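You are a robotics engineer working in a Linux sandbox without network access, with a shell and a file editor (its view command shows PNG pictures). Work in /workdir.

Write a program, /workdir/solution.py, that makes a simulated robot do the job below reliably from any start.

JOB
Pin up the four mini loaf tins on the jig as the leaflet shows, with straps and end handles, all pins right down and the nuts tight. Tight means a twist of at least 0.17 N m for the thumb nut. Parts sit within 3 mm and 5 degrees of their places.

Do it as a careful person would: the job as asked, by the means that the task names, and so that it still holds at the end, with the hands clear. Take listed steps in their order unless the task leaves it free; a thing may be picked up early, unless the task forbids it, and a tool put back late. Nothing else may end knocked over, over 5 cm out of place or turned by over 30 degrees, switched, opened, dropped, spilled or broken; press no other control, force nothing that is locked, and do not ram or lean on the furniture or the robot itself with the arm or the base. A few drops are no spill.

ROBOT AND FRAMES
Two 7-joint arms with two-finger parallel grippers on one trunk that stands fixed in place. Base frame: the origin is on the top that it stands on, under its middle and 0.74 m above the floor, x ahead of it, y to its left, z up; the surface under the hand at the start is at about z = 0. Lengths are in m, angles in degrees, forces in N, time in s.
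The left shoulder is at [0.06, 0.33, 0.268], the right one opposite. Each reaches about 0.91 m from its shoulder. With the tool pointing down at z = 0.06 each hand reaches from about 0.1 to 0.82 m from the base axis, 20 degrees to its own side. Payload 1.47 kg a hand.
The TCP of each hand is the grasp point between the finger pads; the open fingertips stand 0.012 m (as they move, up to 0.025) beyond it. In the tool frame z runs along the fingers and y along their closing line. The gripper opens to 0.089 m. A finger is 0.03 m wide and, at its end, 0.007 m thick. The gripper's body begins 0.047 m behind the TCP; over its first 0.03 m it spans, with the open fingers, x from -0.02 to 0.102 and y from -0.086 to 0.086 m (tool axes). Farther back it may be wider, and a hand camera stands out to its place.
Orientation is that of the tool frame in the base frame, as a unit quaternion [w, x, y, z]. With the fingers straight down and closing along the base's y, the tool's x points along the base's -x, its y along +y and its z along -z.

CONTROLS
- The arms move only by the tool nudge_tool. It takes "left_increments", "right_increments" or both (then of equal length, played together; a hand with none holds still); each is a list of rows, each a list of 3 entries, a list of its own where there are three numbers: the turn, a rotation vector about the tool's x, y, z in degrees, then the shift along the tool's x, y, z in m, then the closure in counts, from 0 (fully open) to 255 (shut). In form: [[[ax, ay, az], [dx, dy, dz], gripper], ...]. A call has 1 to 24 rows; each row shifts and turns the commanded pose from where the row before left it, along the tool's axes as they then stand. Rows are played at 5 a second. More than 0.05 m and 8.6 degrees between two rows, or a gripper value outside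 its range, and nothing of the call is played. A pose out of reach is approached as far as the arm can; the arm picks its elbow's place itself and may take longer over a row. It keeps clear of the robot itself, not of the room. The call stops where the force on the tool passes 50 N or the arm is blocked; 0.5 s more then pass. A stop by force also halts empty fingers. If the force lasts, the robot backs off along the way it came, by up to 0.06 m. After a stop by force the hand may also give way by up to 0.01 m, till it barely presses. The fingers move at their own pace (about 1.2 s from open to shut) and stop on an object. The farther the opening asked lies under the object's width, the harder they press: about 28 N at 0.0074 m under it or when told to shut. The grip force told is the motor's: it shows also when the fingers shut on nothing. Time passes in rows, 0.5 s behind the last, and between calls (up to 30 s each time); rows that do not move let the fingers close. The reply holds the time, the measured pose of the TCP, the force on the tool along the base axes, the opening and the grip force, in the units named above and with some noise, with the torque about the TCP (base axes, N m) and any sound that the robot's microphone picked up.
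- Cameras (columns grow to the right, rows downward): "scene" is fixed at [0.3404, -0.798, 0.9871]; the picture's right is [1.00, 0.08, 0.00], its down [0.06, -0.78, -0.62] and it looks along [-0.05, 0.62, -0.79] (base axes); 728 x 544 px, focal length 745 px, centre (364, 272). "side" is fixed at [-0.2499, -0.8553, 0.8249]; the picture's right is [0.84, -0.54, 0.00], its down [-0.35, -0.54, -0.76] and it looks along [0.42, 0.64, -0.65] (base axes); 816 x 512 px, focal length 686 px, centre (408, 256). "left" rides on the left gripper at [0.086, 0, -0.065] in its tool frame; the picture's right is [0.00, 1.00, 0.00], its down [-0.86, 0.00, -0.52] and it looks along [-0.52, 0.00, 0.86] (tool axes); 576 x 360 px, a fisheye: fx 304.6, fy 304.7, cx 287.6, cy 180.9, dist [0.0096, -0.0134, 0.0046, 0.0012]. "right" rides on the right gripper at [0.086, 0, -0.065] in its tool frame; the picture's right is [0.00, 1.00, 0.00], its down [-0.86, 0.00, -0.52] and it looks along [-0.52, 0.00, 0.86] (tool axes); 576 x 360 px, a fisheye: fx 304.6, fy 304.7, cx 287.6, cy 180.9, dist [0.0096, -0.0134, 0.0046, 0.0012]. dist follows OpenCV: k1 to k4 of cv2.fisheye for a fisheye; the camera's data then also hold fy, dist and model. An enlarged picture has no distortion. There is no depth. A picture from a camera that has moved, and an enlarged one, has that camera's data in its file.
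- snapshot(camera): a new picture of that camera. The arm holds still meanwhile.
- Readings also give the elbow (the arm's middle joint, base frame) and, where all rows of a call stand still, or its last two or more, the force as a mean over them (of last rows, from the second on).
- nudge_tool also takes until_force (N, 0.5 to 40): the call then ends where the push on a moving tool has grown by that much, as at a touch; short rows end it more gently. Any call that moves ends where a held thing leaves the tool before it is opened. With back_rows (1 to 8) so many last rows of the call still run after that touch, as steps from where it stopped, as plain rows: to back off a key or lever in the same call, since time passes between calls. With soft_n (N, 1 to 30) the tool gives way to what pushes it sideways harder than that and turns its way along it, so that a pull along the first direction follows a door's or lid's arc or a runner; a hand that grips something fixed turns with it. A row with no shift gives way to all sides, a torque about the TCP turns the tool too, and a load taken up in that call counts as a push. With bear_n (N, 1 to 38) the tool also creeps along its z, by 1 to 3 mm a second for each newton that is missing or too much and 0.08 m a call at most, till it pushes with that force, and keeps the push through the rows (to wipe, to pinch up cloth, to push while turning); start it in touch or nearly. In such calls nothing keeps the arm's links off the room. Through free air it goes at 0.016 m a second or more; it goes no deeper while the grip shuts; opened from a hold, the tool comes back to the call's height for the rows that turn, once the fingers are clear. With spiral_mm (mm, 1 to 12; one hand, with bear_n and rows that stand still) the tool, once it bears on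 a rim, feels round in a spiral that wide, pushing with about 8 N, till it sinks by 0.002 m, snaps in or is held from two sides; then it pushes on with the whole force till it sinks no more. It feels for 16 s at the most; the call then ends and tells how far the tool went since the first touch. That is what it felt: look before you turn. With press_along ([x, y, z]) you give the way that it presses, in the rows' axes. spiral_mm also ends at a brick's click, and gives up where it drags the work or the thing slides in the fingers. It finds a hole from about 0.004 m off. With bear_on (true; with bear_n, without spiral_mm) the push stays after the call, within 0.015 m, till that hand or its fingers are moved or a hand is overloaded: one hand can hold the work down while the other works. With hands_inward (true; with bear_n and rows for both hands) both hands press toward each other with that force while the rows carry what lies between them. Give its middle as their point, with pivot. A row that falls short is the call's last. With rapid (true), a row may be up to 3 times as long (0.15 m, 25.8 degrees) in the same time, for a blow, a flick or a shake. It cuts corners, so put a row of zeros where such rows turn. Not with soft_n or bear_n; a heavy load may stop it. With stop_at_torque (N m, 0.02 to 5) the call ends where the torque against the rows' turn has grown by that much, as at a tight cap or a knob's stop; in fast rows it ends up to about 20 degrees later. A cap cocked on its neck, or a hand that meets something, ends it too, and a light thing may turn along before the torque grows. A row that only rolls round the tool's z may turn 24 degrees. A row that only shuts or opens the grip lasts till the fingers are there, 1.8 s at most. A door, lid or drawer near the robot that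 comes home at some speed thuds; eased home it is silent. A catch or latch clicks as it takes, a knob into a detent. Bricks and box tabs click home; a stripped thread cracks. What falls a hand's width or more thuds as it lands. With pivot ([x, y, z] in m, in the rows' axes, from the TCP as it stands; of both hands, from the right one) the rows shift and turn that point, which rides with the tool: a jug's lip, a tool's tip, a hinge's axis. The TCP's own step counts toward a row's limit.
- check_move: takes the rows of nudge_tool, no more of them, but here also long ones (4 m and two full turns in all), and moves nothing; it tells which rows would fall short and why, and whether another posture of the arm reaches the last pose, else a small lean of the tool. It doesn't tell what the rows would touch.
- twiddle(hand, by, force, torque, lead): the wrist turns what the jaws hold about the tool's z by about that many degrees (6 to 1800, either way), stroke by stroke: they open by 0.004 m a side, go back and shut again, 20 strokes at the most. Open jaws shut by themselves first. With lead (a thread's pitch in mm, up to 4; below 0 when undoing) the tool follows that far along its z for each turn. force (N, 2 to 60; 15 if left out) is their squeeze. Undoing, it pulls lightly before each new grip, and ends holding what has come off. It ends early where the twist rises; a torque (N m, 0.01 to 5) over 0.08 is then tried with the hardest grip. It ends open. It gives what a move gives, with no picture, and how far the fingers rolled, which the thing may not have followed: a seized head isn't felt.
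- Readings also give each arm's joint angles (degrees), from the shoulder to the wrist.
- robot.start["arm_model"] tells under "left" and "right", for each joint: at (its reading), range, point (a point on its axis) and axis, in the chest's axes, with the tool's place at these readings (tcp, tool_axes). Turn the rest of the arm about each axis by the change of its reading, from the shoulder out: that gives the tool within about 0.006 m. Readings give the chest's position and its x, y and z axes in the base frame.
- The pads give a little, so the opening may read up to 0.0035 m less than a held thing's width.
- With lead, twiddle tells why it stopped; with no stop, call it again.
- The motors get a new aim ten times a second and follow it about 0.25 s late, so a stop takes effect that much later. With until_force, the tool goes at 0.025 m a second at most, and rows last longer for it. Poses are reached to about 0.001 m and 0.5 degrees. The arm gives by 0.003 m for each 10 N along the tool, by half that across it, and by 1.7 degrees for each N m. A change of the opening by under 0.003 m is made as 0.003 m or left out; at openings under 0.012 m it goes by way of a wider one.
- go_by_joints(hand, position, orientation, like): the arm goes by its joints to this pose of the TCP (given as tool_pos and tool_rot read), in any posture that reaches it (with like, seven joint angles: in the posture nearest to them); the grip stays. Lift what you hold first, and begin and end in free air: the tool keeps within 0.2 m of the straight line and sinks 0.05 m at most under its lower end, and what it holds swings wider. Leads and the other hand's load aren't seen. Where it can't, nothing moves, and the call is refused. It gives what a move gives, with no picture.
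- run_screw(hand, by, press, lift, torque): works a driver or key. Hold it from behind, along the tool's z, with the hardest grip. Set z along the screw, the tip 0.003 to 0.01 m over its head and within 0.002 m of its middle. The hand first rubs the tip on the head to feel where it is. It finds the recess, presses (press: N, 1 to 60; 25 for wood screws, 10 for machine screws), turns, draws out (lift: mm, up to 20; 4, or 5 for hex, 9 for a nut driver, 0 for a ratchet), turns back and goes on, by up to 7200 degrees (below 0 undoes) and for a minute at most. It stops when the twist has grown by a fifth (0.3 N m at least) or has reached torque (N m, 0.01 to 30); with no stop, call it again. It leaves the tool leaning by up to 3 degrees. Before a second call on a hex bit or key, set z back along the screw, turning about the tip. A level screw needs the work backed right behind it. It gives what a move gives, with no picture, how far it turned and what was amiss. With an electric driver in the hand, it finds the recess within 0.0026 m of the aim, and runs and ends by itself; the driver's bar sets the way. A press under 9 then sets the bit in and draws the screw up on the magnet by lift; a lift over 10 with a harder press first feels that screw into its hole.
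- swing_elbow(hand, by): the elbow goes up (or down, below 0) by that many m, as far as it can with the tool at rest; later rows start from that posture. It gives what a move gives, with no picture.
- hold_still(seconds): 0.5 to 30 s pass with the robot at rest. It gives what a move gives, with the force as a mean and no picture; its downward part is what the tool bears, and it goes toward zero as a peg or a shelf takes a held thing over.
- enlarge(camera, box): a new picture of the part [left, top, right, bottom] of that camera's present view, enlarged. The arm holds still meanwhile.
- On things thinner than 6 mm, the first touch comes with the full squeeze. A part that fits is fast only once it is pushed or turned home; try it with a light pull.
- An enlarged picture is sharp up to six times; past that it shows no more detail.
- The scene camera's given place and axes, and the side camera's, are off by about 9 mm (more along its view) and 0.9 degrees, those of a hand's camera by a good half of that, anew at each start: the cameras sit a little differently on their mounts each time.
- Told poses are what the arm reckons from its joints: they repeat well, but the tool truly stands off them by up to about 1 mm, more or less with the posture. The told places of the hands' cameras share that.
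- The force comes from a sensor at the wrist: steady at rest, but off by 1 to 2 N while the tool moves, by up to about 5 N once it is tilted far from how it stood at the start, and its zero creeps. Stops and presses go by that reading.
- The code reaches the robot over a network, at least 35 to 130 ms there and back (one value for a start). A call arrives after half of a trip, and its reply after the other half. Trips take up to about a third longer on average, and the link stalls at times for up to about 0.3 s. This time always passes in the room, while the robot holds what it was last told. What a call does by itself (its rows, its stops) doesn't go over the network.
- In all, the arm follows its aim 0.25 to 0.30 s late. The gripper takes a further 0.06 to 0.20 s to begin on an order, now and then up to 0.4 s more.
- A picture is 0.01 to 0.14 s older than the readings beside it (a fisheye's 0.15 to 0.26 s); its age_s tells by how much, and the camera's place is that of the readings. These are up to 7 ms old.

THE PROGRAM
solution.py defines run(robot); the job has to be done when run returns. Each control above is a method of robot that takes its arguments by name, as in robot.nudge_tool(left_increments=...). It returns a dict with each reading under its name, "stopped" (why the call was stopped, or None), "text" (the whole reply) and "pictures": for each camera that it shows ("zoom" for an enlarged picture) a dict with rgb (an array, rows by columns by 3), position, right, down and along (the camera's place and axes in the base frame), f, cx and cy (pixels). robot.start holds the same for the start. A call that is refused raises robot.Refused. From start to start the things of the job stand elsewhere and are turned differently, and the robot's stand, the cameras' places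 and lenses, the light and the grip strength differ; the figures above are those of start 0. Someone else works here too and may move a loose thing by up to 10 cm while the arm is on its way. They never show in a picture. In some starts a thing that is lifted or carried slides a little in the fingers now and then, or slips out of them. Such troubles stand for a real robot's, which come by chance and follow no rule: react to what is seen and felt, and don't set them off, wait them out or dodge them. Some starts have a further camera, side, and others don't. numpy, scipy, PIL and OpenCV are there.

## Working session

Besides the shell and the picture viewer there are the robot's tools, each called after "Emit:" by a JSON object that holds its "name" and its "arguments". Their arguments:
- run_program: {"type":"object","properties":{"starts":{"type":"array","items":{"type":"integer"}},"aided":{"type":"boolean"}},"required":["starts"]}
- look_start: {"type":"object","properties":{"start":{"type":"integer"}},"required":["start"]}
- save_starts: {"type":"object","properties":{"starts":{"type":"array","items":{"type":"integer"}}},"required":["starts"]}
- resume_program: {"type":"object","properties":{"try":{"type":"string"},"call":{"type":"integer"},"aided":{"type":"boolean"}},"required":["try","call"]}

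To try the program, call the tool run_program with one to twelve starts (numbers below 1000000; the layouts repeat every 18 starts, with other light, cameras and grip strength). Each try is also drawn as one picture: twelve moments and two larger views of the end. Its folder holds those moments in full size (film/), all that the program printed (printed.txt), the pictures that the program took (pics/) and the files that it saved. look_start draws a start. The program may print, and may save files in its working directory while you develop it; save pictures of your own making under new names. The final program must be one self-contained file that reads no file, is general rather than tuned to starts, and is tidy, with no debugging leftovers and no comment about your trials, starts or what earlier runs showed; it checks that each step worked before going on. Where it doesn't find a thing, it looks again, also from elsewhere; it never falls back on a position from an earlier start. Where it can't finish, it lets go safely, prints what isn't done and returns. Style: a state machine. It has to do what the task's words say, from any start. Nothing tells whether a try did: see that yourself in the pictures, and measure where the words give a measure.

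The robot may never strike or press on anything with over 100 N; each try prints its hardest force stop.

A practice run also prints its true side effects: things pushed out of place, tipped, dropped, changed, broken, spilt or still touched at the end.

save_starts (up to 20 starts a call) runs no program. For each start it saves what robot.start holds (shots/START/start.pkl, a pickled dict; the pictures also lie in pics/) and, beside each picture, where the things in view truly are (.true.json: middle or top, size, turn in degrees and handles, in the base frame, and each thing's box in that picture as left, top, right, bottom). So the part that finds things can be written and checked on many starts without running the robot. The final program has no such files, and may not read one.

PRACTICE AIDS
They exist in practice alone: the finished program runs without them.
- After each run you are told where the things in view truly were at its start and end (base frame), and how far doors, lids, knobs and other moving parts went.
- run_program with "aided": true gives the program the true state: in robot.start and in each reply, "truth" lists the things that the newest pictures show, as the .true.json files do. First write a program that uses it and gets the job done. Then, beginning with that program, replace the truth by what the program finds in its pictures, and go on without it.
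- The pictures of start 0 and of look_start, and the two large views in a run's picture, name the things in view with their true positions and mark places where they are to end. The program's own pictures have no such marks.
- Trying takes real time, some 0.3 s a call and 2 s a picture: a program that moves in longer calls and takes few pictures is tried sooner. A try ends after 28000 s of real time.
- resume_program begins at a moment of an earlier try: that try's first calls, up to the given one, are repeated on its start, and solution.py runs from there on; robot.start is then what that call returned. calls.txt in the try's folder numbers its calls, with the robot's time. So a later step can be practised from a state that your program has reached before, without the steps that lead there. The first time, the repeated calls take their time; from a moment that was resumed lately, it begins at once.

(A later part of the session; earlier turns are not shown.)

```bash
cd /workdir; ls runs | tail -15; grep -n "========" runs/034_start252/out.txt | head -30; wc -l runs/034_start252/out.txt
```

```text
033_start230
033_start233
033_start234
034_start216
034_start218
034_start219
034_start224
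034_start225
034_start228
034_start229
034_start231
034_start234
034_start235
034_start239
034_start252
6:  68.3 #41 next_step ======== 0 tin [ 0.    -0.117]
33: 174.7 #113 next_step ======== 1 tin [ 0.    -0.039]
43: 209.5 #132 next_step ======== 2 tin [0.    0.039]
71: 250.4 #155 next_step ======== 3 tin [0.    0.117]
129: 350.2 #218 next_step ======== 4 strap [-0.032  0.   ]
143: 382.7 #243 next_step ======== 5 strap [0.032 0.   ]
687 runs/034_start252/out.txt
```

```bash
cd /workdir; cat src/57_plans.py
```

```text
# ---------------------------------------------------------------------------
# Choosing how to move a part
# ---------------------------------------------------------------------------

# Open places on the bench, from the jig, where a part may be laid by.
LAY_BYS = [(0, 0.29), (0.11, 0.29), (-0.1, 0.29), (0, 0.39), (0.11, 0.39)]
MOST_COST = 9


@dataclass(eq=False)
class Errand:
    """One way to move a part."""
    cost: float
    hand: Hand
    part: np.ndarray
    grip: np.ndarray        # the tool's pose in the part's frame
    goals: list             # where it may go, the handiest first

    @property
    def pick(self):
        return self.part @ self.grip


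class Planner:
    """Rates the ways to bring the loose parts of one kind to one seat."""

    def __init__(self, bench, hands, kind, seat):
        self.bench, self.hands, self.kind, self.seat = bench, hands, kind, seat
        self.misses = []    # hands and tool poses that have been tried in vain

    def turner(self):
        """The hand that tightens a nut on the seat: the one whose arm is more stretched,
        since a tightly folded arm swings its elbow far aside as the wrist rolls."""
        return max(self.hands, key=lambda hand: hand.radius(hand.jig @ self.seat))

    def awkwardness(self, hand, tools, opening, part):
        """The cost of working at a part with the tool in these poses."""
        body = np.vstack([hand_balls(tool, opening) for tool in tools])
        fingers = np.vstack([finger_balls(tool, opening) for tool in tools])
        room = min(self.bench.clearance(body),
                   self.bench.elbow_room(np.vstack([body, fingers]), part, self.kind.footing(part)))
        if room < 0.001:
            return np.inf
        eye, middle = apply(tools[0], CAMERA_MOUNT[:3, 3] - (0, 0, self.kind.hover)), self.kind.centre(part)
        sight = as_balls(middle + np.linspace(0.1, 0.6, 8)[:, None] * (eye - middle))
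        hidden = self.bench.elbow_room(sight, part, self.kind.footing(part)) < 0.003
        return (strain(hand, tools[0]) + 100 * max(0.012 - room, 0) + 2 * hidden
                + 4 * self.repeats(hand, tools[0]))

    def repeats(self, hand, tool):
        """How often a hand has tried much the same pose in vain."""
        return sum(other is hand and gap(miss, tool) < 0.012 and np.trace(miss[:3, :3].T @ tool[:3, :3]) > 2.96
                   for other, miss in self.misses)

    def picks(self, hand, part, source):
        """(cost, pose of the part, grip) for each way to take a part that is now at `source`."""
        for effort, frame, grip in self.kind.grips(part):
            cost = effort + self.awkwardness(hand, [frame @ grip], self.kind.opening, source)
            if cost < MOST_COST:
                yield cost, frame, grip

    def room_for(self, put, source):
        """Whether the hand fits where it sets a part down; one that leans far comes near the loose parts."""
        body = hand_balls(put, self.kind.opening)
        return (self.bench.clearance(body) > 0.004
                and (lean_of(put) < 46 or self.bench.elbow_room(body, source, 0) > 0.01))

    def errands(self, hand, part, goals, source):
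        """The ways to bring a part to one of the goals, which are (cost, pose) pairs."""
        kind = self.kind
        goals = [(cost, goal @ flat(0, 0, 0, spin)) for cost, goal in goals
                 for spin in range(0, 360, kind.period if goal[2, 2] > 0.95 else 180)]
        for cost, frame, grip in self.picks(hand, part, source):
            ends, twist = [], hand.twist(frame @ grip)
            for extra, goal in goals:
                put = goal @ grip
                swung = kind is STRAP and abs(wrap(yaw_of(goal) - yaw_of(part))) > 90
                if put[2, 2] < 0 and lean_of(put) < kind.most_lean and not swung and self.room_for(put, source):
                    ends.append((extra + strain(hand, put) + abs(hand.twist(put) - twist) / 400
                                 + lean_of(put) / 60 + max(lean_of(put) - 30, 0) / 10, goal))
            if ends:
                ends.sort(key=lambda end: end[0])
                yield Errand(cost + ends[0][0], hand, frame, grip, [goal for _, goal in ends[:3]])

    def onward(self, part, source):
        """The ways to the seat from a pose."""
        return [errand for hand in self.hands
                for errand in self.errands(hand, part, [(0, hand.jig @ self.seat)], source)]

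    def to_seat(self):
        """Errands straight to the seat: what lies in the way on the jig goes first, then the nearest."""
        errands = []
        for part in self.bench.loose[self.kind]:
            for errand in self.onward(part, part):
                errand.cost += 4 * gap(part, self.bench.jig @ self.seat) - 3 * self.bench.on_jig(part[:3, 3])
                errand.cost += self.kind is NUT and errand.hand is not self.turner()
                errands.append(errand)
        return errands

    def to_lay_by(self):
        """Errands that lay a part by in the open, so that it can be taken afresh."""
        kind, bench, errands = self.kind, self.bench, []
        for part in bench.loose[kind]:
            rated = []
            for (x, y), yaw in product(LAY_BYS, range(0, 360, 30)):
                place, release = (bench.jig @ flat(x, y, 0, yaw) @ attitude for attitude in kind.laid_by(part))
                if bench.elbow_room(as_balls(apply(place, kind.hull)), part, 0) > 0.025:
                    rated += [(errand, release) for errand in best_of(self.onward(place, part))[:1]]
            rated.sort(key=lambda entry: entry[0].cost)
            goals = list(islice(((errand.cost - rated[0][0].cost, release) for errand, release in rated[:30]
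                                 if self.way_in(errand, kind.opening)), 8))
            errands += [errand for hand in self.hands for errand in self.errands(hand, part, goals, part)]
        return errands

    def slides(self, part):
        """The best level shifts that bring a part to where it can be taken, as (cost, shift)."""
        kind, bench = self.kind, self.bench
        hull, level, rated = apply(part, kind.hull), kind.footing(part), []
        least = min(bench.elbow_room(as_balls(hull), part, level), 0.003) - 0.002
        for angle in range(0, 360, 15):
            options = []
            for length in (0.005, 0.012, 0.025, 0.05, 0.08, 0.11):
                way = apply(flat(0, 0, 0, yaw_of(bench.jig) + angle), (length, 0, 0))
                track = np.vstack([hull + share * way for share in np.linspace(0, 1, 12)])
                goal = shifted(part, *way)
                if (bench.elbow_room(as_balls(track), part, level) < least
                        or not bench.in_range(goal[:3, 3]) or not bench.bears(hull + way, bench.level_of(level))):
                    break
                costs = [cost for hand in self.hands for cost, _, _ in self.picks(hand, goal, part)]
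                options += [(min(costs) + 8 * length, way)] if costs else []
            rated += sorted(options, key=lambda entry: entry[0])[:1]
        return sorted(rated, key=lambda entry: entry[0])[:5]

    def drags(self):
        """Errands that slide a part under the shut fingertips: by its middle or,
        if it is flat, by its leading end."""
        kind = self.kind
        for part in self.bench.loose[kind]:
            middle = np.array([*kind.centre(part)[:2], kind.highest(part)])
            for extra, way in self.slides(part):
                ahead = way / np.linalg.norm(way)
                spots = [(0, middle - 0.4 * kind.half[1] * ahead)]
                if isinstance(kind, Flat):
                    along = ahead @ part[:3, 0]
                    spots.append((2.5 - 2 * abs(along), middle + 0.7 * np.sign(along) * kind.half[0] * part[:3, 0]))
                attitudes = product(range(0, 360, 30), (0, 20, -20, 40))
                for (effort, top), hand, (facing, tilt) in product(spots, self.hands, attitudes):
                    tool = fingers_down(top, facing, tilt) @ pose((0.014 * np.sign(tilt), 0, -FINGERTIP))
                    track = [shifted(tool, *share * way[:2], 0.003) for share in (0, 0.3, 0.6, 1)]
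                    cost = (extra + effort + self.awkwardness(hand, track, 0, part)) / 2 + abs(tilt) / 60
                    yield Errand(cost, hand, part, inverse(part) @ tool, [shifted(part, *way)])

    def way_in(self, errand, opening):
        """Stops to where the fingers point at an errand's part, if the arm gets on to it."""
        hand = errand.hand
        stops = self.bench.route(hand, errand.pick @ pose((0, 0, -self.kind.hover)), opening)
        return stops if self.bench.passable(hand, stops + [errand.pick], opening) else None


def best_of(errands):
    return sorted((errand for errand in errands if errand.cost < MOST_COST), key=lambda errand: errand.cost)
```

```bash
cd /workdir; sed -n 143,260p runs/034_start252/out.txt | cut -c1-220
```

```text
 382.7 #243 next_step ======== 5 strap [0.032 0.   ]
 382.7 #243 approach 
      #243 to_seat 36 errands [('l', 0.8), ('r', 0.8), ('r', 1.3)]
      #247 look 0.88 d [-0.3 -0.4 -0. ]  
 387.7 #249 grasp right part (0.166 0.000 z14 l0 y-270) facing 90 lean 0 cost 0.81 -> seat 90 0 
 392.6 #252 carry w 0.0200 f 28.4
      route [(0.117, -0.0, 0.03), (0.117, 0.0, 0.03), (0.117, 0.0, 0.089), (0.032, -0.0, 0.089), (0.032, -0.0, 0.089)]
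      #254 nudge_tool {} [0.3399, -0.0492, 0.1114] F [0.1, -0.3, 0.2] w 0.0 row 8 (right): the held thing left the tool 
 395.1 #254 recover !!!!!!!! the right arm did not get there (stopped in row 8 (right hand): the held thing left the tool; the commanded pose is now the measured one)
 398.8 #258 check [0.34, -0.0492, 0.1518]
      #259 look 0.00 d [0. 0. 0.]  
 398.8 #259 recover !!!!!!!! the strap was not seen in its place
 398.8 #259 check [0.34, -0.0492, 0.1518]
      #260 look 0.00 d [0. 0. 0.]  
 398.8 #260 recover !!!!!!!! the strap was not seen in its place
 398.8 #260 search 
      #270 spot (0.081 -0.000 z-2 l4 y-270)
 404.5 #270 approach 
      #270 to_seat 0 errands []
         no way (room) way_in l [0.3  0.34 0.02] f-30 l0
         no way (room) way_in l [0.3  0.34 0.02] f-30 l0
         no way (room) way_in l [0.3  0.34 0.02] f30 l0
         no way (room) way_in l [0.3  0.34 0.02] f30 l0
      #278 to_lay_by 0 errands []
 404.5 #278 drag 
      #278 drags 960 errands [('l', 1.8), ('l', 1.8), ('r', 1.8)]
      #281 look 0.96 d [-0.5 -0.9  1.5] (0.080 -0.001 z-0 l0 y-270) 
         no way (room) drag r [ 0.41 -0.1   0.03] f120 l38
      #284 look 0.94 d [-0.8 -0.9  1.5] (0.080 -0.001 z-0 l0 y-270) 
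         no way (room) drag r [ 0.41 -0.24  0.03] f120 l38
      #287 look 0.97 d [-0.9 -0.5  1.5] (0.080 -0.001 z-0 l0 y-270) 
         no way (room) drag r [0.41 0.12 0.03] f120 l38
      #290 unwind right [  54.   11.  -23.  119.   52.   62. -118.] -> [  31.   10.    2.  119.   48.   60. -116.] miss 1.5 deg, tool off 0.7 mm, 1.4 s 
         park room right 3 125.6
      #295 unwind left [ 30.  -3. -22.  52.  -2. 131.   7.] -> [  5.  -3.   0.  52.  -0. 131.   6.] miss 0.2 deg, tool off 0.5 mm, 1.4 s 
      #299 look 0.97 d [-0.5 -0.5  1.5] (0.081 -0.001 z-0 l0 y-270) 
         no way (room) drag l [ 0.41 -0.09  0.03] f240 l38
      #302 look 0.97 d [-0.6 -0.3  1.5] (0.080 -0.000 z-0 l0 y-270) 
         no way (room) drag l [ 0.41 -0.23  0.03] f240 l38
      #305 look 0.91 d [-0.7 -0.5  1.5] (0.080 -0.001 z-0 l0 y-270) 
         no way (room) drag l [0.41 0.13 0.03] f240 l38
         no way (room) way_in l [ 0.38 -0.05  0.03] f120 l40
         no way (room) way_in l [0.38 0.08 0.03] f120 l40
         park room left 3 3.3
      #309 look 0.96 d [-0.6 -0.2  1.5] (0.080 -0.000 z-0 l0 y-270) 
         no way (room) drag r [ 0.41 -0.    0.03] f240 l38
      #312 look 0.97 d [ 0.  -0.8  1.5] (0.081 -0.001 z-0 l0 y90) 
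         no way (room) drag r [ 0.41 -0.23  0.03] f240 l38
         no way (arm) way_in r [0.38 0.09 0.03] f240 l40
      #318 unwind right [-47. -16.  66. 101.  14.  86. 136.] -> [ 25.  -5.   3. 101.   0.  84. 148.] miss 3.5 deg, tool off 0.4 mm, 2.3 s 
         park room right 3 171.6
         no way (room) way_in l [ 0.38 -0.19  0.03] f120 l40
 495.6 #319 search 
      #329 spot (0.080 -0.000 z-2 l0 y-270)
 501.6 #329 approach 
      #329 to_seat 0 errands []
      #332 unwind left [ 21. -15.  30. 128.  10.  50.  -8.] -> [ 52. -13.   1. 128.   0.  49.  -0.] miss 1.6 deg, tool off 0.3 mm, 1.5 s 
         no way (room) way_in l [0.3  0.24 0.02] f0 l0
         no way (arm) way_in r [0.3  0.24 0.02] f30 l0
         no way (arm) way_in r [0.3  0.24 0.02] f30 l0
         no way (room) way_in l [0.3  0.34 0.02] f-30 l0
         no way (room) way_in l [0.3  0.34 0.02] f-30 l0
         no way (arm) way_in r [0.3  0.24 0.02] f0 l0
         no way (room) way_in l [0.3  0.34 0.02] f30 l0
         no way (room) way_in l [0.3  0.34 0.02] f30 l0
         no way (arm) way_in r [0.27 0.28 0.02] f30 l0
         no way (arm) way_in r [0.27 0.28 0.02] f30 l0
         no way (arm) way_in r [0.28 0.24 0.02] f0 l0
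         no way (arm) way_in r [0.28 0.24 0.02] f0 l0
         no way (arm) way_in r [0.2  0.24 0.02] f60 l0
         no way (arm) way_in r [0.2  0.24 0.02] f60 l0
      #341 to_lay_by 0 errands []
 514.5 #341 drag 
      #341 drags 576 errands [('l', 4.0), ('r', 4.0), ('l', 4.1)]
      #344 look 0.98 d [ 0.1 -0.   1.5] (0.080 -0.000 z-0 l0 y-270) 
      #347 nudge_tool {'until_force': 3} [0.3819, -0.0424, 0.0402] F [1.3, 0.5, -0.2] w 0.0048 row 6 (left): touch 
 534.1 #349 recover !!!!!!!! the strap lay where it could not be gripped
 536.8 #352 search 
      #357 spot (0.092 -0.026 z-0 l0 y-270)
 542.7 #357 approach 
      #357 to_seat 0 errands []
      #360 unwind left [ 79.   8. -30. 106.   6.  52.  -4.] -> [ 50.   7.   1. 105.  -0.  52.   0.] miss 1.1 deg, tool off 0.4 mm, 1.6 s 
         no way (room) way_in l [0.3  0.24 0.02] f0 l0
         no way (arm) way_in r [0.3  0.24 0.02] f30 l0
         no way (arm) way_in r [0.3  0.24 0.02] f30 l0
         no way (room) way_in l [0.3  0.34 0.02] f-30 l0
         no way (room) way_in l [0.3  0.34 0.02] f-30 l0
         no way (arm) way_in r [0.3  0.24 0.02] f0 l0
         no way (room) way_in l [0.3  0.34 0.02] f30 l0
         no way (room) way_in l [0.3  0.34 0.02] f30 l0
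         no way (arm) way_in r [0.27 0.28 0.02] f30 l0
         no way (arm) way_in r [0.27 0.28 0.02] f30 l0
         no way (arm) way_in r [0.28 0.24 0.02] f0 l0
         no way (arm) way_in r [0.28 0.24 0.02] f0 l0
         no way (arm) way_in r [0.2  0.24 0.02] f60 l0
         no way (arm) way_in r [0.2  0.24 0.02] f60 l0
      #369 to_lay_by 0 errands []
 551.0 #369 drag 
      #369 drags 960 errands [('r', 1.0), ('l', 1.0), ('l', 1.0)]
      #372 look 0.88 d [ 0.3 -0.1 -0. ] (0.092 -0.026 z-0 l0 y-270) 
      #375 nudge_tool {'until_force': 3} [0.3893, -0.0746, 0.0274] F [0.2, -0.1, 0.2] w 0.0043 row 10 (left): touch 
 569.7 #377 recover !!!!!!!! the strap lay where it could not be gripped
 572.5 #380 search 
      #385 spot (0.092 -0.027 z-0 l0 y-270)
 577.9 #385 approach 
      #385 to_seat 0 errands []
         no way (room) way_in l [0.3  0.24 0.02] f0 l0
         no way (arm) way_in r [0.3  0.24 0.02] f30 l0
         no way (arm) way_in r [0.3  0.24 0.02] f30 l0
         no way (room) way_in l [0.3  0.34 0.02] f-30 l0
         no way (room) way_in l [0.3  0.34 0.02] f-30 l0
         no way (arm) way_in r [0.3  0.24 0.02] f0 l0
         no way (room) way_in l [0.3  0.34 0.02] f30 l0
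         no way (room) way_in l [0.3  0.34 0.02] f30 l0
         no way (arm) way_in r [0.27 0.28 0.02] f30 l0
         no way (arm) way_in r [0.27 0.28 0.02] f30 l0
         no way (arm) way_in r [0.28 0.24 0.02] f0 l0
         no way (arm) way_in r [0.28 0.24 0.02] f0 l0
```

```bash
cd /workdir; cat src/60_job.py
```

```text
# ---------------------------------------------------------------------------
# The job, as a state machine: each state is a method that returns the next.
# ---------------------------------------------------------------------------

# Calibration views: turn from the arm's heading, tilt, height, place along the jig.
CALIBRATION_VIEWS = [(130, 0, 0.14, 0), (45, 0, 0.13, 0.08), (-45, 0, 0.14, -0.08),
                     (-130, 0, 0.13, 0), (-90, 25, 0.16, 0.06), (-30, 0, 0.19, -0.05)]
# Where a part that misses its hole is tried next: along and across the fingers.
PROBES = [(0.0025, 0), (-0.0025, 0), (0, 0.002), (0, -0.002), (0.005, 0), (-0.005, 0)]
# Places on the bench, from the jig, that a search looks at.
LOOKOUTS = [(0.03, 0.32), (-0.16, 0.2), (-0.15, 0.42), (0.14, 0.42), (0.14, 0), (-0.14, -0.03),
            (-0.04, -0.3), (0.15, -0.3), (-0.18, -0.24), (0.03, -0.46)]
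# Where a hand waits: place from its shoulder, height, facing.
PARKING = {"left": (0.32, -0.03, 0.6, 0), "right": (0.25, -0.24, 0.42, -45)}
MOST_SETBACKS = 24      # for one part
MOST_RETRIES = 2        # with one grip, or with a part that has been set in


class Job:
    def __init__(self, robot):
        self.robot = robot
        # A step may fail, be refused, or meet a picture that cannot be worked out.
        self.troubles = (Setback, robot.Refused, ArithmeticError, LookupError, ValueError, cv2.error)
        self.hands = [Hand(robot, side) for side in ("left", "right")]
        self.hand = None
        self.bench = Bench()
        self.spills = {kind: [] for kind, _ in STEPS}   # where parts went astray
        self.setbacks, self.lookouts, self.retries = [], [], 0
        self.kind = self.planner = self.errand = None
        self.goal = None        # where the part in hand goes
        self.held = None        # its pose in the tool's frame
        self.to_seat = False    # whether the goal is its seat
        self.set_in = False     # whether it has been let go there
        self.tight = False

    def run(self):
        state = self.find_jig
        while state:
            try:
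                state = state()
            except self.troubles as trouble:
                self.setbacks.append(str(trouble))
                state = self.recover if len(self.setbacks) < MOST_SETBACKS else self.give_up

    # -- getting about -------------------------------------------------------

    def straighten(self):
        """Brings the elbow up.  The shoulder's first and third joints drift apart, which would swing
        the arm aside; they are unwound where the hand is, or else with the upper arm upright."""
        hand = self.hand
        ahead = flat(*hand.shoulder, 0, np.clip(hand.heading(hand.aim), -30, 30))
        upright = ahead @ fingers_down((0.45, 0, 0.36), hand.twist(hand.aim))
        for most, place in ((15, at_height(hand.aim, max(hand.aim[2, 3], 0.18))), (60, upright)):
            if self.bench.jig is not None and abs(hand.read("joint angles")[2]) > most and self.travel(place):
                postures = hand.arm.unwinding(hand.read("joint angles"))
                tools = np.array([hand.arm.forward(angles)[2] for angles in postures])
                if (tools[:, 2, 3].min() > 0.15 and abs(tools - tools[0])[:, :3, 3].max() < 0.1
                        and self.bench.spare_room(hand, tools, postures, OPEN) >= 0):
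                    hand.take_posture(postures[-1])
        hand.raise_elbow()

    def park(self):
        """Takes the hand up and out of the other's way."""
        hand, bench = self.hand, self.bench
        x, y, z, facing = PARKING[hand.side]
        stops = [fingers_down((*(hand.shoulder + (x, y)), z), facing)]
        self.straighten()
        if bench.jig is not None:
            stops = bench.route(hand, stops[0], hand.read("width"))
            if bench.room_along(hand, stops, hand.read("width")) < -0.012:
                raise Setback(f"the {hand.side} arm had no room to draw back")
        hand.move(*stops)

    def use(self, hand):
        if hand is not self.hand:
            self.hand = self.hands[1 - self.hands.index(hand)]
            self.park()
            self.hand = hand
        if hand.jig is not None:
            self.bench.jig = hand.jig
        self.straighten()

    def able_hands(self):
        return [hand for hand in self.hands if hand.jig is not None]

    def travel(self, goal):
        """Goes to a pose over the top of things, if there is a way."""
        hand, opening = self.hand, self.hand.read("width")
        stops = self.bench.route(hand, goal, opening)
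        if not self.bench.passable(hand, stops, opening):
            return False
        hand.move(*stops, settle=2)
        return True

    def look_at(self, target, distance, skip=0):
        """A wide picture of a place on the bench, or None if no hand gets there."""
        choices = {hand: viewpoints(hand, target, distance) for hand in self.able_hands()}
        for hand in sorted(choices, key=lambda h: choices[h][0][0] + 0.5 * (h is not self.hand)):
            self.use(hand)
            for _, tool in choices[hand][skip:skip + 8]:
                body = hand_balls(tool, OPEN)
                if self.bench.clearance(body) > 0.02 and from_feet(body).min() > 0.045 and self.travel(tool):
                    hand.open_to(OPEN)
                    return hand.snapshot()
        return None

    def closer(self, place, reach):
        """An enlarged picture of a part and its surroundings."""
        points = apply(place, self.kind.hull)
        return self.hand.look(np.vstack([points + (x, y, 0) for x in (-reach, reach) for y in (-reach, reach)]))

    def back_off(self):
        """Draws a hand that is low away from whatever it is at."""
        hand = self.hand
        hand.adopt()
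        if hand.aim[2, 3] < 0.15:
            outward = (hand.aim[:2, 3] - hand.shoulder) / hand.radius(hand.aim)
            ways = [-0.04 * hand.aim[:3, 2], (0, 0, 0.04), (*0.02 * outward, 0.04)]
            way = next((way for way in ways if hand.reaches([shifted(hand.aim, *way)])), ways[1])
            hand.move(shifted(hand.aim, *way), step=0.015)

    # -- states: getting ready -----------------------------------------------

    def find_jig(self):
        self.use(self.hands[0])
        hand = self.hand
        start = min(self.robot.start["left_tool_pos"][1], 0.45)
        views = [(start, 0), (start - 0.15, -30), (start, 40), (start - 0.3, 0)]
        for y, facing in np.roll(views, -len(self.setbacks), 0):
            hand.move(fingers_down((0.4, y, 0.36), facing, 12), settle=1)
            jig, match = spot_jig(hand.snapshot())
            if match > 0.5:
                self.bench.jig = jig
                return self.calibrate
        raise Setback("the jig was not found")

    def calibrate(self):
        """Each hand that works at the jig learns its camera's mount from the formers' holes."""
        for hand in self.hands:
            if hand.jig is None and hand.radius(self.bench.jig) < 0.55:
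                self.use(hand)
                self.calibrate_hand(hand)
        if not self.able_hands():
            raise Setback("the jig is out of reach")
        return self.next_step

    def calibrate_hand(self, hand):
        jig, shots, misfit = self.bench.jig, [], None
        way_round = 1 if hand.twist_now() > 0 else -1
        for turn, tilt, height, y in CALIBRATION_VIEWS:
            axes = fingers_down((0, 0, 0), hand.heading(jig) + way_round * turn, tilt)
            if self.travel(pose(apply(jig, (0, y, FORMER_TOP)) - apply(axes, (0, 0, height - FORMER_TOP))) @ axes):
                view = hand.look(apply(jig, FORMER_HOLES), 30)
                sightings = sight_former_holes(view, jig, (0.03, 0.016, 0.008)[min(len(shots), 2)])
                if len(sightings) >= 3:
                    shots.append((view, sightings))
                    hand.mount, jig, misfit = solve_mount(shots, jig)
        if len(shots) < 4 or misfit > 0.001:
            hand.mount = CAMERA_MOUNT
            raise Setback(f"the {hand.side} camera did not make out the formers' holes")
        hand.jig = self.bench.jig = jig

    # -- states: fetching a part ---------------------------------------------

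    def next_step(self):
        if len(self.bench.filled) == len(STEPS):
            return self.retreat
        self.kind, seat = STEPS[len(self.bench.filled)]
        self.planner = Planner(self.bench, self.able_hands(), self.kind, seat)
        self.setbacks, self.set_in = [], False
        self.begin_search()
        return self.approach if self.bench.loose[self.kind] else self.search

    def begin_search(self):
        spills = self.spills[self.kind][::-1]
        middle = spills[0] if spills else self.kind.supply
        others = sorted(LOOKOUTS, key=lambda place: np.linalg.norm(np.subtract(place, middle)))
        self.lookouts = [(place, skip) for skip in (0, 4) for place in spills[:3] + others]

    def lose(self, place):
        """Notes that a part has gone astray near a pose."""
        self.bench.forget(self.kind, place)
        self.spills[self.kind].append(self.bench.local(place[:3, 3])[:2])
        self.held, self.set_in = None, False
        self.begin_search()

    def search(self):
        """Looks from one place after another until a part is seen."""
        kind = self.kind
        if not self.lookouts:
            self.setbacks.append(f"no {kind.name} was found that can be taken")
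            return self.give_up
        place, skip = self.lookouts.pop(0)
        if skip and not self.spills[kind]:
            self.spills[kind].append(kind.supply)
        view = self.look_at(apply(self.bench.jig, (*place, 0.02)), 0.34 if isinstance(kind, Flat) else 0.23, skip)
        if view is None:
            return self.search
        if kind is PIN and self.spills[kind]:       # it may have rolled up to a handle
            self.bench.note(HANDLE, spot(view, HANDLE, self.bench))
        self.bench.note(kind, spot(view, kind, self.bench, self.closer if self.spills[kind] else None))
        return self.approach if self.bench.loose[kind] else self.search

    def lifted(self, errand):
        """The tool's pose with an errand's part raised to where it is carried."""
        return shifted(errand.pick, z=max(self.kind.cruise - self.kind.lowest(errand.part), 0.015))

    def try_out(self, errands, opening):
        """Takes a hand to the start of one errand after another, the handiest first."""
        planner = self.planner
        waiting = {errand: planner.repeats(errand.hand, errand.pick) for errand in best_of(errands)}
        most = len(planner.misses) + 40
        self.straighten()
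        while waiting and len(planner.misses) < most:
            errand = min(waiting, key=lambda other: other.cost + 0.7 * (other.hand is not self.hand))
            hand = errand.hand
            if waiting.pop(errand) == planner.repeats(hand, errand.pick):
                if hand is not self.hand:
                    self.use(hand)
                planner.misses.append((hand, errand.pick))
                if way_in := planner.way_in(errand, opening):
                    self.errand = errand
                    hand.closure = hand.counts(opening)
                    hand.move(*way_in, settle=2)
                    yield errand

    def approach(self):
        """Points the fingers at a part that can be taken to the seat, or else to a lay-by."""
        kind, bench = self.kind, self.bench
        for self.to_seat, plan in ((True, self.planner.to_seat), (False, self.planner.to_lay_by)):
            for errand in self.try_out(plan(), kind.opening):
                hand, lift = errand.hand, self.lifted(errand)
                for self.goal in errand.goals:
                    if any(bench.passable(hand, [errand.pick, lift, *route, self.goal @ errand.grip], kind.opening)
                           for route in bench.carrying_routes(hand, kind, lift, self.goal, inverse(errand.grip))):
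                        return self.examine
        return self.drag

    def look_again(self):
        """Measures the errand's part anew; returns whether it was much as expected."""
        kind, bench, errand = self.kind, self.bench, self.errand
        view, astray = self.closer(errand.part, 0.01), bool(self.spills[kind])
        starts = [errand.part]
        if astray:
            starts += resting_poses(view, kind, kind.centre(errand.part), yaw_of(errand.part), bench, True)
        found, score = pin_down(view, kind, starts, 0.01, bench if astray else None)
        if score < 0.58:
            self.lose(errand.part)
            raise Setback(f"the {kind.name} was no longer where it had been seen")
        bench.forget(kind, errand.part)
        bench.note(kind, [found])
        spin = bearing(errand.part[:3, 1] @ found[:3, :3]) - 90
        if isinstance(kind, Flat) or abs(found[2, 2]) < 0.95:
            spin = 180 * round(spin / 180) * (kind.period < 360)
        found = found @ flat(0, 0, 0, spin)
        change = inverse(errand.part) @ found
        if np.linalg.norm(turn_of(change)) > 12:
            raise Setback(f"the {kind.name} lay otherwise than it had seemed")
        errand.part = found
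        return np.linalg.norm(change[:3, 3]) < 0.005 and np.linalg.norm(turn_of(change)) < 4

    def examine(self):
        """A last look at the part, which may have been moved."""
        kind, hand, errand = self.kind, self.hand, self.errand
        for _ in range(3):
            as_expected = self.look_again()
            hover = errand.pick @ pose((0, 0, -kind.hover))
            if not self.bench.passable(hand, [hover, errand.pick], kind.opening):
                return self.approach
            if as_expected:
                break
            hand.move(hover, settle=2)
        hand.move(errand.pick @ pose((0, 0, -0.6 * kind.hover)))
        return self.grasp

    def grasp(self):
        kind, hand, errand = self.kind, self.hand, self.errand
        if hand.feel(errand.pick, 5, 0.003 if self.spills[kind] else 0.005) > 0.0045:
            self.lose(errand.part)
            raise Setback(f"the fingers met something on the way to the {kind.name}")
        hand.shut()
        if not hand.holds(kind.span(errand.part)):
            self.lose(errand.part)
            raise Setback(f"the fingers did not close on the {kind.name}")
        self.planner.misses.pop()
        self.bench.forget(kind, errand.part)
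        held = inverse(hand.measured()) @ errand.part
        self.held, self.retries = shifted(held, y=-apply(held, kind.pinched)[1]), 0
        hand.move(self.lifted(errand), step=0.012)
        return self.carry

    def drag(self):
        """Slides a part that the fingers cannot get round to where they can."""
        kind, bench = self.kind, self.bench
        for errand in self.try_out(list(self.planner.drags()), 0.004):
            hand, way = errand.hand, (errand.goals[0] - errand.part)[:3, 3]
            overshoot = 1 + 0.005 / np.linalg.norm(way)     # the part lags behind the fingers
            self.look_again()
            if bench.passable(hand, [errand.pick, shifted(errand.pick, *way * overshoot)], 0.004):
                hand.move(shifted(errand.pick, z=0.015))
                hand.feel(shifted(errand.pick, z=-0.006), 3, 0.002)
                bench.forget(kind, errand.part)
                self.lose(shifted(errand.part, *way))
                hand.bear(5, 5, hand.path([shifted(hand.aim, *way * overshoot)], 0.006, 8))
                hand.move(shifted(hand.aim, z=0.03), step=0.01)
                raise Setback(f"the {kind.name} lay where it could not be gripped")
        bench.loose[kind] = []
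        return self.search

    # -- states: setting it in -----------------------------------------------

    def tool_for(self, goal, above=0.0):
        return shifted(goal, z=above) @ inverse(self.held)

    def carry(self):
        kind, hand = self.kind, self.hand
        if hand.is_empty():
            raise Setback(f"the {kind.name} slipped")
        for route in self.bench.carrying_routes(hand, kind, hand.aim, self.goal, self.held):
            if self.bench.passable(hand, route, kind.width):
                hand.move(*route, step=0.03, settle=2)
                return self.align if self.to_seat else self.lay_by
        raise Setback(f"there was no way to carry the {kind.name}")

    def set_down(self):
        """Lowers the held part until it touches, and lets go."""
        hand, place = self.hand, self.hand.aim @ self.held
        hand.feel(shifted(hand.aim, z=-self.kind.lowest(place) - 0.01), 3, 0.0025)
        self.lose(place)
        hand.open_to(max(self.kind.opening, hand.read("width") + 0.008))

    def lay_by(self):
        self.set_down()
        raise Setback(f"the {self.kind.name} had to be gripped afresh")

    def align(self):
        """Measures the part in the fingers and brings it exactly over its seat."""
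        kind, hand = self.kind, self.hand
        for _ in range(3):
            if not hand.holds(kind.width):
                raise Setback(f"the {kind.name} slipped")
            expected = hand.measured() @ self.held
            view = hand.look(np.vstack([apply(expected, kind.hull), self.goal[:3, 3]]), 25)
            found, score = in_grip(view, kind, expected)
            if score < 0.38:
                raise Setback(f"the {kind.name} was not made out between the fingers")
            self.held = inverse(view.tool) @ found
            if isinstance(kind, Round):
                self.goal = sight_socket(view, kind, self.goal)
            over = self.tool_for(self.goal, kind.depth + 0.008)
            small = np.linalg.norm((over - hand.aim)[:3, 3]) < 0.004
            hand.move(over, step=0.01, settle=0 if small else 2)
            if small:
                break
        return self.insert

    def insert(self):
        """Lowers the part onto its seat.  One that is held in a corner of the pads would
        swivel if it were rubbed round, so it is lifted and tried a little aside."""
        kind, hand = self.kind, self.hand
        home = self.tool_for(self.goal)
        cornered = isinstance(kind, Round) and not self.errand.part[2, 2] > 0.95
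        fingertips = finger_balls(home, kind.width)[:, 2].min() - 0.004
        slack = 0.004 + cornered * max(self.goal[2, 3] - fingertips, 0)

        def stuck():
            return hand.measured()[2, 3] - home[2, 3] > slack

        for along, across in [(0, 0)] + PROBES * cornered:
            aim = shifted(home, *apply(flat(0, 0, 0, yaw_of(home)), (along, across, 0)))
            hand.move(*(at_height(end, home[2, 3] + kind.depth + 0.004) for end in (hand.aim, aim)), step=0.01)
            hand.feel(shifted(aim, z=-0.002), 4, 0.0025)
            if stuck():
                hand.bear(6 if cornered else 8, 10)
            if not stuck():
                break
        if stuck() and not cornered:
            hand.bear(12 if kind is PIN else 8, 2, spiral_mm=3.5)
        if stuck() or not hand.holds(kind.width):
            raise Setback(f"the {kind.name} did not go onto its seat")
        hand.open_to(kind.width + 0.013)
        self.held, self.set_in, self.tight, self.retries = None, True, False, 0
        return self.tighten if kind is NUT else self.check

    def come_over(self, hand):
        """Brings a hand over a pin or a nut that has been set in, unless it is there."""
        if hand is not self.hand or gap(hand.aim, self.goal) > 0.08:
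            self.use(hand)
            self.goal, hand.closure = hand.jig @ self.planner.seat, hand.counts(self.kind.opening)
            if not any(self.travel(fingers_down(self.goal[:3, 3] + (0, 0, 0.075), hand.heading(self.goal) + turn))
                       for turn in (0, -45, 45, -90, 90)):
                raise Setback(f"there was no way to the {self.kind.name}")

    def tighten(self):
        """Runs the nut down with the fingers upright over the stud."""
        hand = self.planner.turner()
        self.hand.open_to(NUT.opening)
        self.come_over(hand)
        height = self.goal[2, 3] + 0.044
        for _ in range(7):
            hand.move(fingers_down((*self.goal[:2, 3], height), yaw_of(hand.aim)), step=0.01)
            self.tight = hand.twiddle(NUT_TORQUE)
            if self.tight:
                return self.check
            height = max(hand.aim[2, 3], self.goal[2, 3] + 0.045 - NUT_TRAVEL)
        raise Setback("the thumb nut did not get tight")

    def check(self):
        """Looks whether a flat part sits in its place; feels whether a pin or a nut is down."""
        kind, hand = self.kind, self.hand
        if hand.aim[2, 3] < 0.15:
            hand.move(shifted(hand.aim, z=kind.hover), step=0.02, settle=2)
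        if isinstance(kind, Flat):
            found, score = pin_down(self.closer(self.goal, 0.005), kind, [self.goal], 0.005)
            if score < 0.35 or gap(found, self.goal) > 0.003:
                raise Setback(f"the {kind.name} was not seen in its place")
        else:
            self.come_over(hand)
            proud = self.touch_top(shifted(self.goal, z=kind.top - NUT_TRAVEL * (kind is NUT)))
            if proud < -0.004:
                self.lose(self.goal)
                raise Setback(f"the {kind.name} was not felt in its place")
            if kind is NUT and not self.tight:
                return self.tighten
            if proud > 0.0022:
                self.tight = False
                self.setbacks.append(f"the {kind.name} was not right down")
                if self.retries < MOST_RETRIES:
                    return self.recover
                if kind is NUT or len(self.setbacks) >= MOST_SETBACKS:
                    return self.give_up
                self.bench.loose[kind], self.set_in = [shifted(self.goal, z=proud)], False
                return self.approach
        self.bench.fill()
        return self.next_step

    def touch_top(self, top):
        """Presses on a seated part with shut fingers; returns how far it stands proud."""
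        hand = self.hand
        hand.closure = hand.counts(0.004)
        tool = fingers_down(top[:3, 3] + (0, 0, fingertip_reach(0.004)), yaw_of(hand.aim))
        hand.move(shifted(tool, z=0.025), settle=3)
        hand.move(shifted(tool, z=0.011), step=0.01)
        hand.feel(shifted(tool, z=-0.006), 6 + 6 * min(self.retries, MOST_RETRIES), 0.002)
        proud = hand.measured()[2, 3] - tool[2, 3]
        hand.move(shifted(tool, z=0.02), step=0.01)
        return proud

    # -- states: trouble and the end -----------------------------------------

    def recover(self):
        """Finds out where the part is now, and goes on from there."""
        kind, hand = self.kind, self.hand
        if kind is None:
            self.back_off()
            return self.find_jig
        if self.held is not None:
            hand.shut()
            place = hand.measured() @ self.held
            if not hand.is_empty():
                self.retries += 1
                if self.retries > 2 * MOST_RETRIES:
                    return self.lay_by
                if self.to_seat and (self.retries > MOST_RETRIES or not hand.holds(kind.width)):
                    self.goal, self.to_seat = self.errand.part, False
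                    self.planner.misses.append((hand, self.errand.pick))
                hand.move(shifted(hand.aim, z=0.015), step=0.01)
                return self.carry
            self.lose(place)
            self.set_in, self.tight, self.retries = self.to_seat and gap(place, self.goal) < 0.008, False, 0
        if hand.read("width") < kind.opening - 0.003:
            hand.open_to(kind.opening)
        self.back_off()
        self.retries += 1
        if self.set_in and isinstance(kind, Flat) and self.retries > MOST_RETRIES:
            self.lose(self.goal)
        return self.check if self.set_in else self.search

    def give_up(self):
        left = Counter(kind.name for kind, _ in STEPS[len(self.bench.filled):])
        print(f"Stopped because {self.setbacks[-1]}. Not done:",
              ", ".join(f"{count} x {name}" for name, count in left.items()))
        return self.retreat

    def let_go(self):
        if self.held is not None and not self.hand.is_empty():
            self.set_down()

    def retreat(self):
        """Lets go of whatever is held and takes the hand clear."""
        for action in (self.let_go, self.back_off, self.park, partial(self.hand.open_to, OPEN)):
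            try:
                action()
            except self.troubles as trouble:
                print(f"While getting clear, {trouble}.")
        return None


def run(robot):
    Job(robot).run()
```

```bash
cd /workdir; sed -n 260,700p runs/034_start252/out.txt | grep -v "no way (arm)" | cut -c1-200 | head -150
```

```text
      #394 to_lay_by 0 errands []
 577.9 #394 drag 
      #394 drags 960 errands [('r', 1.0), ('l', 1.0), ('r', 1.0)]
         no way (room) way_in l [ 0.39 -0.07  0.03] f-30 l-0
         no way (room) way_in l [ 0.39 -0.07  0.03] f30 l0
         no way (room) way_in l [ 0.39 -0.07  0.03] f270 l-0
         no way (room) way_in l [ 0.39 -0.07  0.03] f-60 l-0
         no way (room) way_in l [ 0.39 -0.07  0.03] f60 l0
         no way (room) way_in l [ 0.39 -0.07  0.03] f90 l0
      #397 look 0.81 d [-0.7  0.2 -1.1] (0.092 -0.027 z-3 l6 y90) 
      #400 nudge_tool {'until_force': 3} [0.3896, -0.071, 0.032] F [1.1, 0.4, 0.8] w 0.0041 row 9 (left): touch 
 600.8 #402 recover !!!!!!!! the strap lay where it could not be gripped
 603.5 #405 search 
      #410 spot (0.092 -0.027 z-0 l0 y-270)
 608.3 #410 approach 
      #410 to_seat 0 errands []
         no way (room) way_in l [0.3  0.24 0.02] f0 l0
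         no way (room) way_in l [0.3  0.34 0.02] f-30 l0
         no way (room) way_in l [0.3  0.34 0.02] f-30 l0
         no way (room) way_in l [0.3  0.34 0.02] f30 l0
         no way (room) way_in l [0.3  0.34 0.02] f30 l0
      #419 to_lay_by 0 errands []
 608.3 #419 drag 
      #419 drags 960 errands [('r', 1.0), ('r', 1.0), ('r', 1.0)]
      #422 look 0.98 d [-0.5  0.1 -0. ] (0.092 -0.027 z-0 l0 y-270) 
      #425 nudge_tool {'until_force': 3} [0.3871, -0.0782, 0.0345] F [0.7, 0.0, 0.3] w 0.0041 row 8 (left): touch 
 631.9 #427 recover !!!!!!!! the strap lay where it could not be gripped
 634.6 #430 search 
      #435 spot (0.092 -0.027 z-0 l0 y-270)
 640.1 #435 approach 
      #435 to_seat 0 errands []
         no way (room) way_in l [0.3  0.24 0.02] f0 l0
         no way (room) way_in l [0.3  0.34 0.02] f-30 l0
         no way (room) way_in l [0.3  0.34 0.02] f-30 l0
         no way (room) way_in l [0.3  0.34 0.02] f30 l0
         no way (room) way_in l [0.3  0.34 0.02] f30 l0
      #444 to_lay_by 0 errands []
 640.1 #444 drag 
      #444 drags 960 errands [('r', 1.0), ('r', 1.0), ('r', 1.0)]
      #447 look 0.98 d [-0.2  0.   0. ] (0.092 -0.027 z-0 l0 y-270) 
      #450 nudge_tool {'until_force': 3} [0.3905, -0.0699, 0.0309] F [0.5, 0.3, -0.2] w 0.0 row 9 (left): touch 
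 664.5 #452 recover !!!!!!!! the strap lay where it could not be gripped
 667.4 #455 search 
      #460 spot (0.092 -0.027 z-0 l0 y-270)
 673.4 #460 approach 
      #460 to_seat 0 errands []
         no way (room) way_in l [0.3  0.24 0.02] f0 l0
         no way (room) way_in l [0.3  0.34 0.02] f-30 l0
         no way (room) way_in l [0.3  0.34 0.02] f-30 l0
         no way (room) way_in l [0.3  0.34 0.02] f30 l0
         no way (room) way_in l [0.3  0.34 0.02] f30 l0
      #469 to_lay_by 0 errands []
 673.4 #469 drag 
      #469 drags 960 errands [('r', 1.0), ('r', 1.0), ('r', 1.0)]
      #472 look 0.79 d [-0.4  0.1 -0.7] (0.092 -0.027 z-2 l6 y-270) 
      #475 nudge_tool {'until_force': 3} [0.39, -0.0794, 0.0317] F [1.1, 0.1, 0.5] w 0.0036 row 9 (left): touch 
 699.4 #477 recover !!!!!!!! the strap lay where it could not be gripped
 702.3 #480 search 
      #485 spot (0.092 -0.029 z-0 l0 y-270)
 709.8 #485 approach 
      #485 to_seat 0 errands []
         no way (room) way_in l [0.3  0.24 0.02] f0 l0
         no way (room) way_in l [0.3  0.34 0.02] f-30 l0
         no way (room) way_in l [0.3  0.34 0.02] f-30 l0
         no way (room) way_in l [0.3  0.34 0.02] f30 l0
         no way (room) way_in l [0.3  0.34 0.02] f30 l0
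      #494 to_lay_by 0 errands []
 709.8 #494 drag 
      #494 drags 960 errands [('r', 1.0), ('r', 1.0), ('r', 1.0)]
      #497 look 0.84 d [ 0.2  0.4 -0. ] (0.092 -0.028 z-0 l0 y90) 
         no way (room) drag l [ 0.41 -0.09  0.03] f-30 l-20
      #500 look 0.78 d [-0.7  0.3 -1.2] (0.092 -0.029 z-2 l4 y90) 
         no way (room) drag l [ 0.41 -0.09  0.03] f30 l-23
      #503 look 0.90 d [ 0.2 -0.1 -0. ] (0.092 -0.029 z-0 l0 y-270) 
      #506 nudge_tool {'until_force': 3} [0.3926, -0.2115, 0.0272] F [0.1, 0.5, 0.9] w 0.0041 row 10 (left): touch 
 741.4 #508 recover !!!!!!!! the strap lay where it could not be gripped
 744.1 #511 search 
      #519 spot (0.089 -0.039 z-0 l0 y-267)
 749.3 #519 approach 
      #519 to_seat 0 errands []
         no way (room) way_in l [0.3  0.24 0.02] f0 l0
         no way (room) way_in l [0.3  0.34 0.02] f-30 l0
         no way (room) way_in l [0.3  0.34 0.02] f-30 l0
         no way (room) way_in l [0.3  0.34 0.02] f30 l0
         no way (room) way_in l [0.3  0.34 0.02] f30 l0
      #528 to_lay_by 0 errands []
 749.3 #528 drag 
      #528 drags 960 errands [('r', 1.2), ('l', 1.3), ('r', 1.4)]
      #531 look 0.89 d [ 0.  0. -0.] (0.089 -0.039 z-0 l0 y-267) 
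      #534 nudge_tool {'until_force': 3} [0.3862, -0.086, 0.027] F [-0.1, 0.9, 2.7] w 0.0 row 11 (left): touch 
 777.1 #536 recover !!!!!!!! the strap lay where it could not be gripped
 780.0 #539 search 
      #544 spot (0.091 -0.043 z-1 l2 y-270)
 785.2 #544 approach 
      #544 to_seat 0 errands []
         no way (room) way_in l [0.3  0.24 0.02] f0 l0
         no way (room) way_in l [0.3  0.34 0.02] f-30 l0
         no way (room) way_in l [0.3  0.34 0.02] f-30 l0
         no way (room) way_in l [0.3  0.34 0.02] f30 l0
         no way (room) way_in l [0.3  0.34 0.02] f30 l0
      #553 to_lay_by 0 errands []
 785.2 #553 drag 
      #553 drags 960 errands [('r', 1.0), ('r', 1.0), ('l', 1.0)]
         no way (room) way_in l [ 0.39 -0.09  0.03] f-30 l0
         no way (room) way_in l [ 0.39 -0.09  0.03] f30 l0
         no way (room) way_in l [ 0.39 -0.09  0.03] f270 l0
         no way (room) way_in l [ 0.39 -0.09  0.03] f-60 l0
         no way (room) way_in l [ 0.39 -0.09  0.03] f60 l0
         no way (room) way_in l [ 0.39 -0.09  0.03] f90 l-0
      #556 look 0.81 d [-0.2  0.3 -0.4] (0.091 -0.043 z-1 l1 y-270) 
      #559 nudge_tool {'until_force': 3} [0.3861, -0.0859, 0.0354] F [0.8, 0.4, 1.1] w 0.0043 row 7 (left): touch 
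 807.4 #561 recover !!!!!!!! the strap lay where it could not be gripped
 810.4 #564 search 
      #569 spot (0.092 -0.043 z-1 l3 y-270)
 815.1 #569 approach 
      #569 to_seat 0 errands []
         no way (room) way_in l [0.3  0.24 0.02] f0 l0
         no way (room) way_in l [0.3  0.34 0.02] f-30 l0
         no way (room) way_in l [0.3  0.34 0.02] f-30 l0
         no way (room) way_in l [0.3  0.34 0.02] f30 l0
         no way (room) way_in l [0.3  0.34 0.02] f30 l0
      #578 to_lay_by 0 errands []
 815.1 #578 drag 
      #578 drags 192 errands [('r', 1.5), ('r', 1.5), ('r', 1.5)]
      #581 look 0.98 d [-0.3  0.4  0.7] (0.091 -0.043 z-0 l0 y-270) 
      #584 nudge_tool {'until_force': 3} [0.3874, -0.0962, 0.0345] F [1.0, 0.1, 0.3] w 0.0048 row 9 (left): touch 
 838.6 #586 recover !!!!!!!! the strap lay where it could not be gripped
 841.4 #589 search 
      #594 spot (0.092 -0.044 z-2 l2 y90)
 846.9 #594 approach 
      #594 to_seat 0 errands []
         no way (room) way_in l [0.3  0.24 0.02] f0 l0
         no way (room) way_in l [0.3  0.34 0.02] f-30 l0
         no way (room) way_in l [0.3  0.34 0.02] f-30 l0
         no way (room) way_in l [0.3  0.34 0.02] f30 l0
         no way (room) way_in l [0.3  0.34 0.02] f30 l0
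      #603 to_lay_by 0 errands []
 846.9 #603 drag 
      #603 drags 960 errands [('r', 0.9), ('r', 0.9), ('r', 0.9)]
      #606 look 0.96 d [-0.   0.4  0.8] (0.092 -0.043 z-0 l0 y-270) 
      #609 nudge_tool {'until_force': 3} [0.3905, -0.0855, 0.031] F [0.3, 0.4, 0.6] w 0.0043 row 11 (left): touch 
 872.2 #611 recover !!!!!!!! the strap lay where it could not be gripped
 875.2 #614 search 
      #619 spot (0.092 -0.045 z-0 l0 y90)
 881.2 #619 approach 
      #619 to_seat 0 errands []
         no way (room) way_in l [0.3  0.24 0.02] f0 l0
         no way (room) way_in l [0.3  0.34 0.02] f-30 l0
         no way (room) way_in l [0.3  0.34 0.02] f-30 l0
         no way (room) way_in l [0.3  0.34 0.02] f30 l0
```

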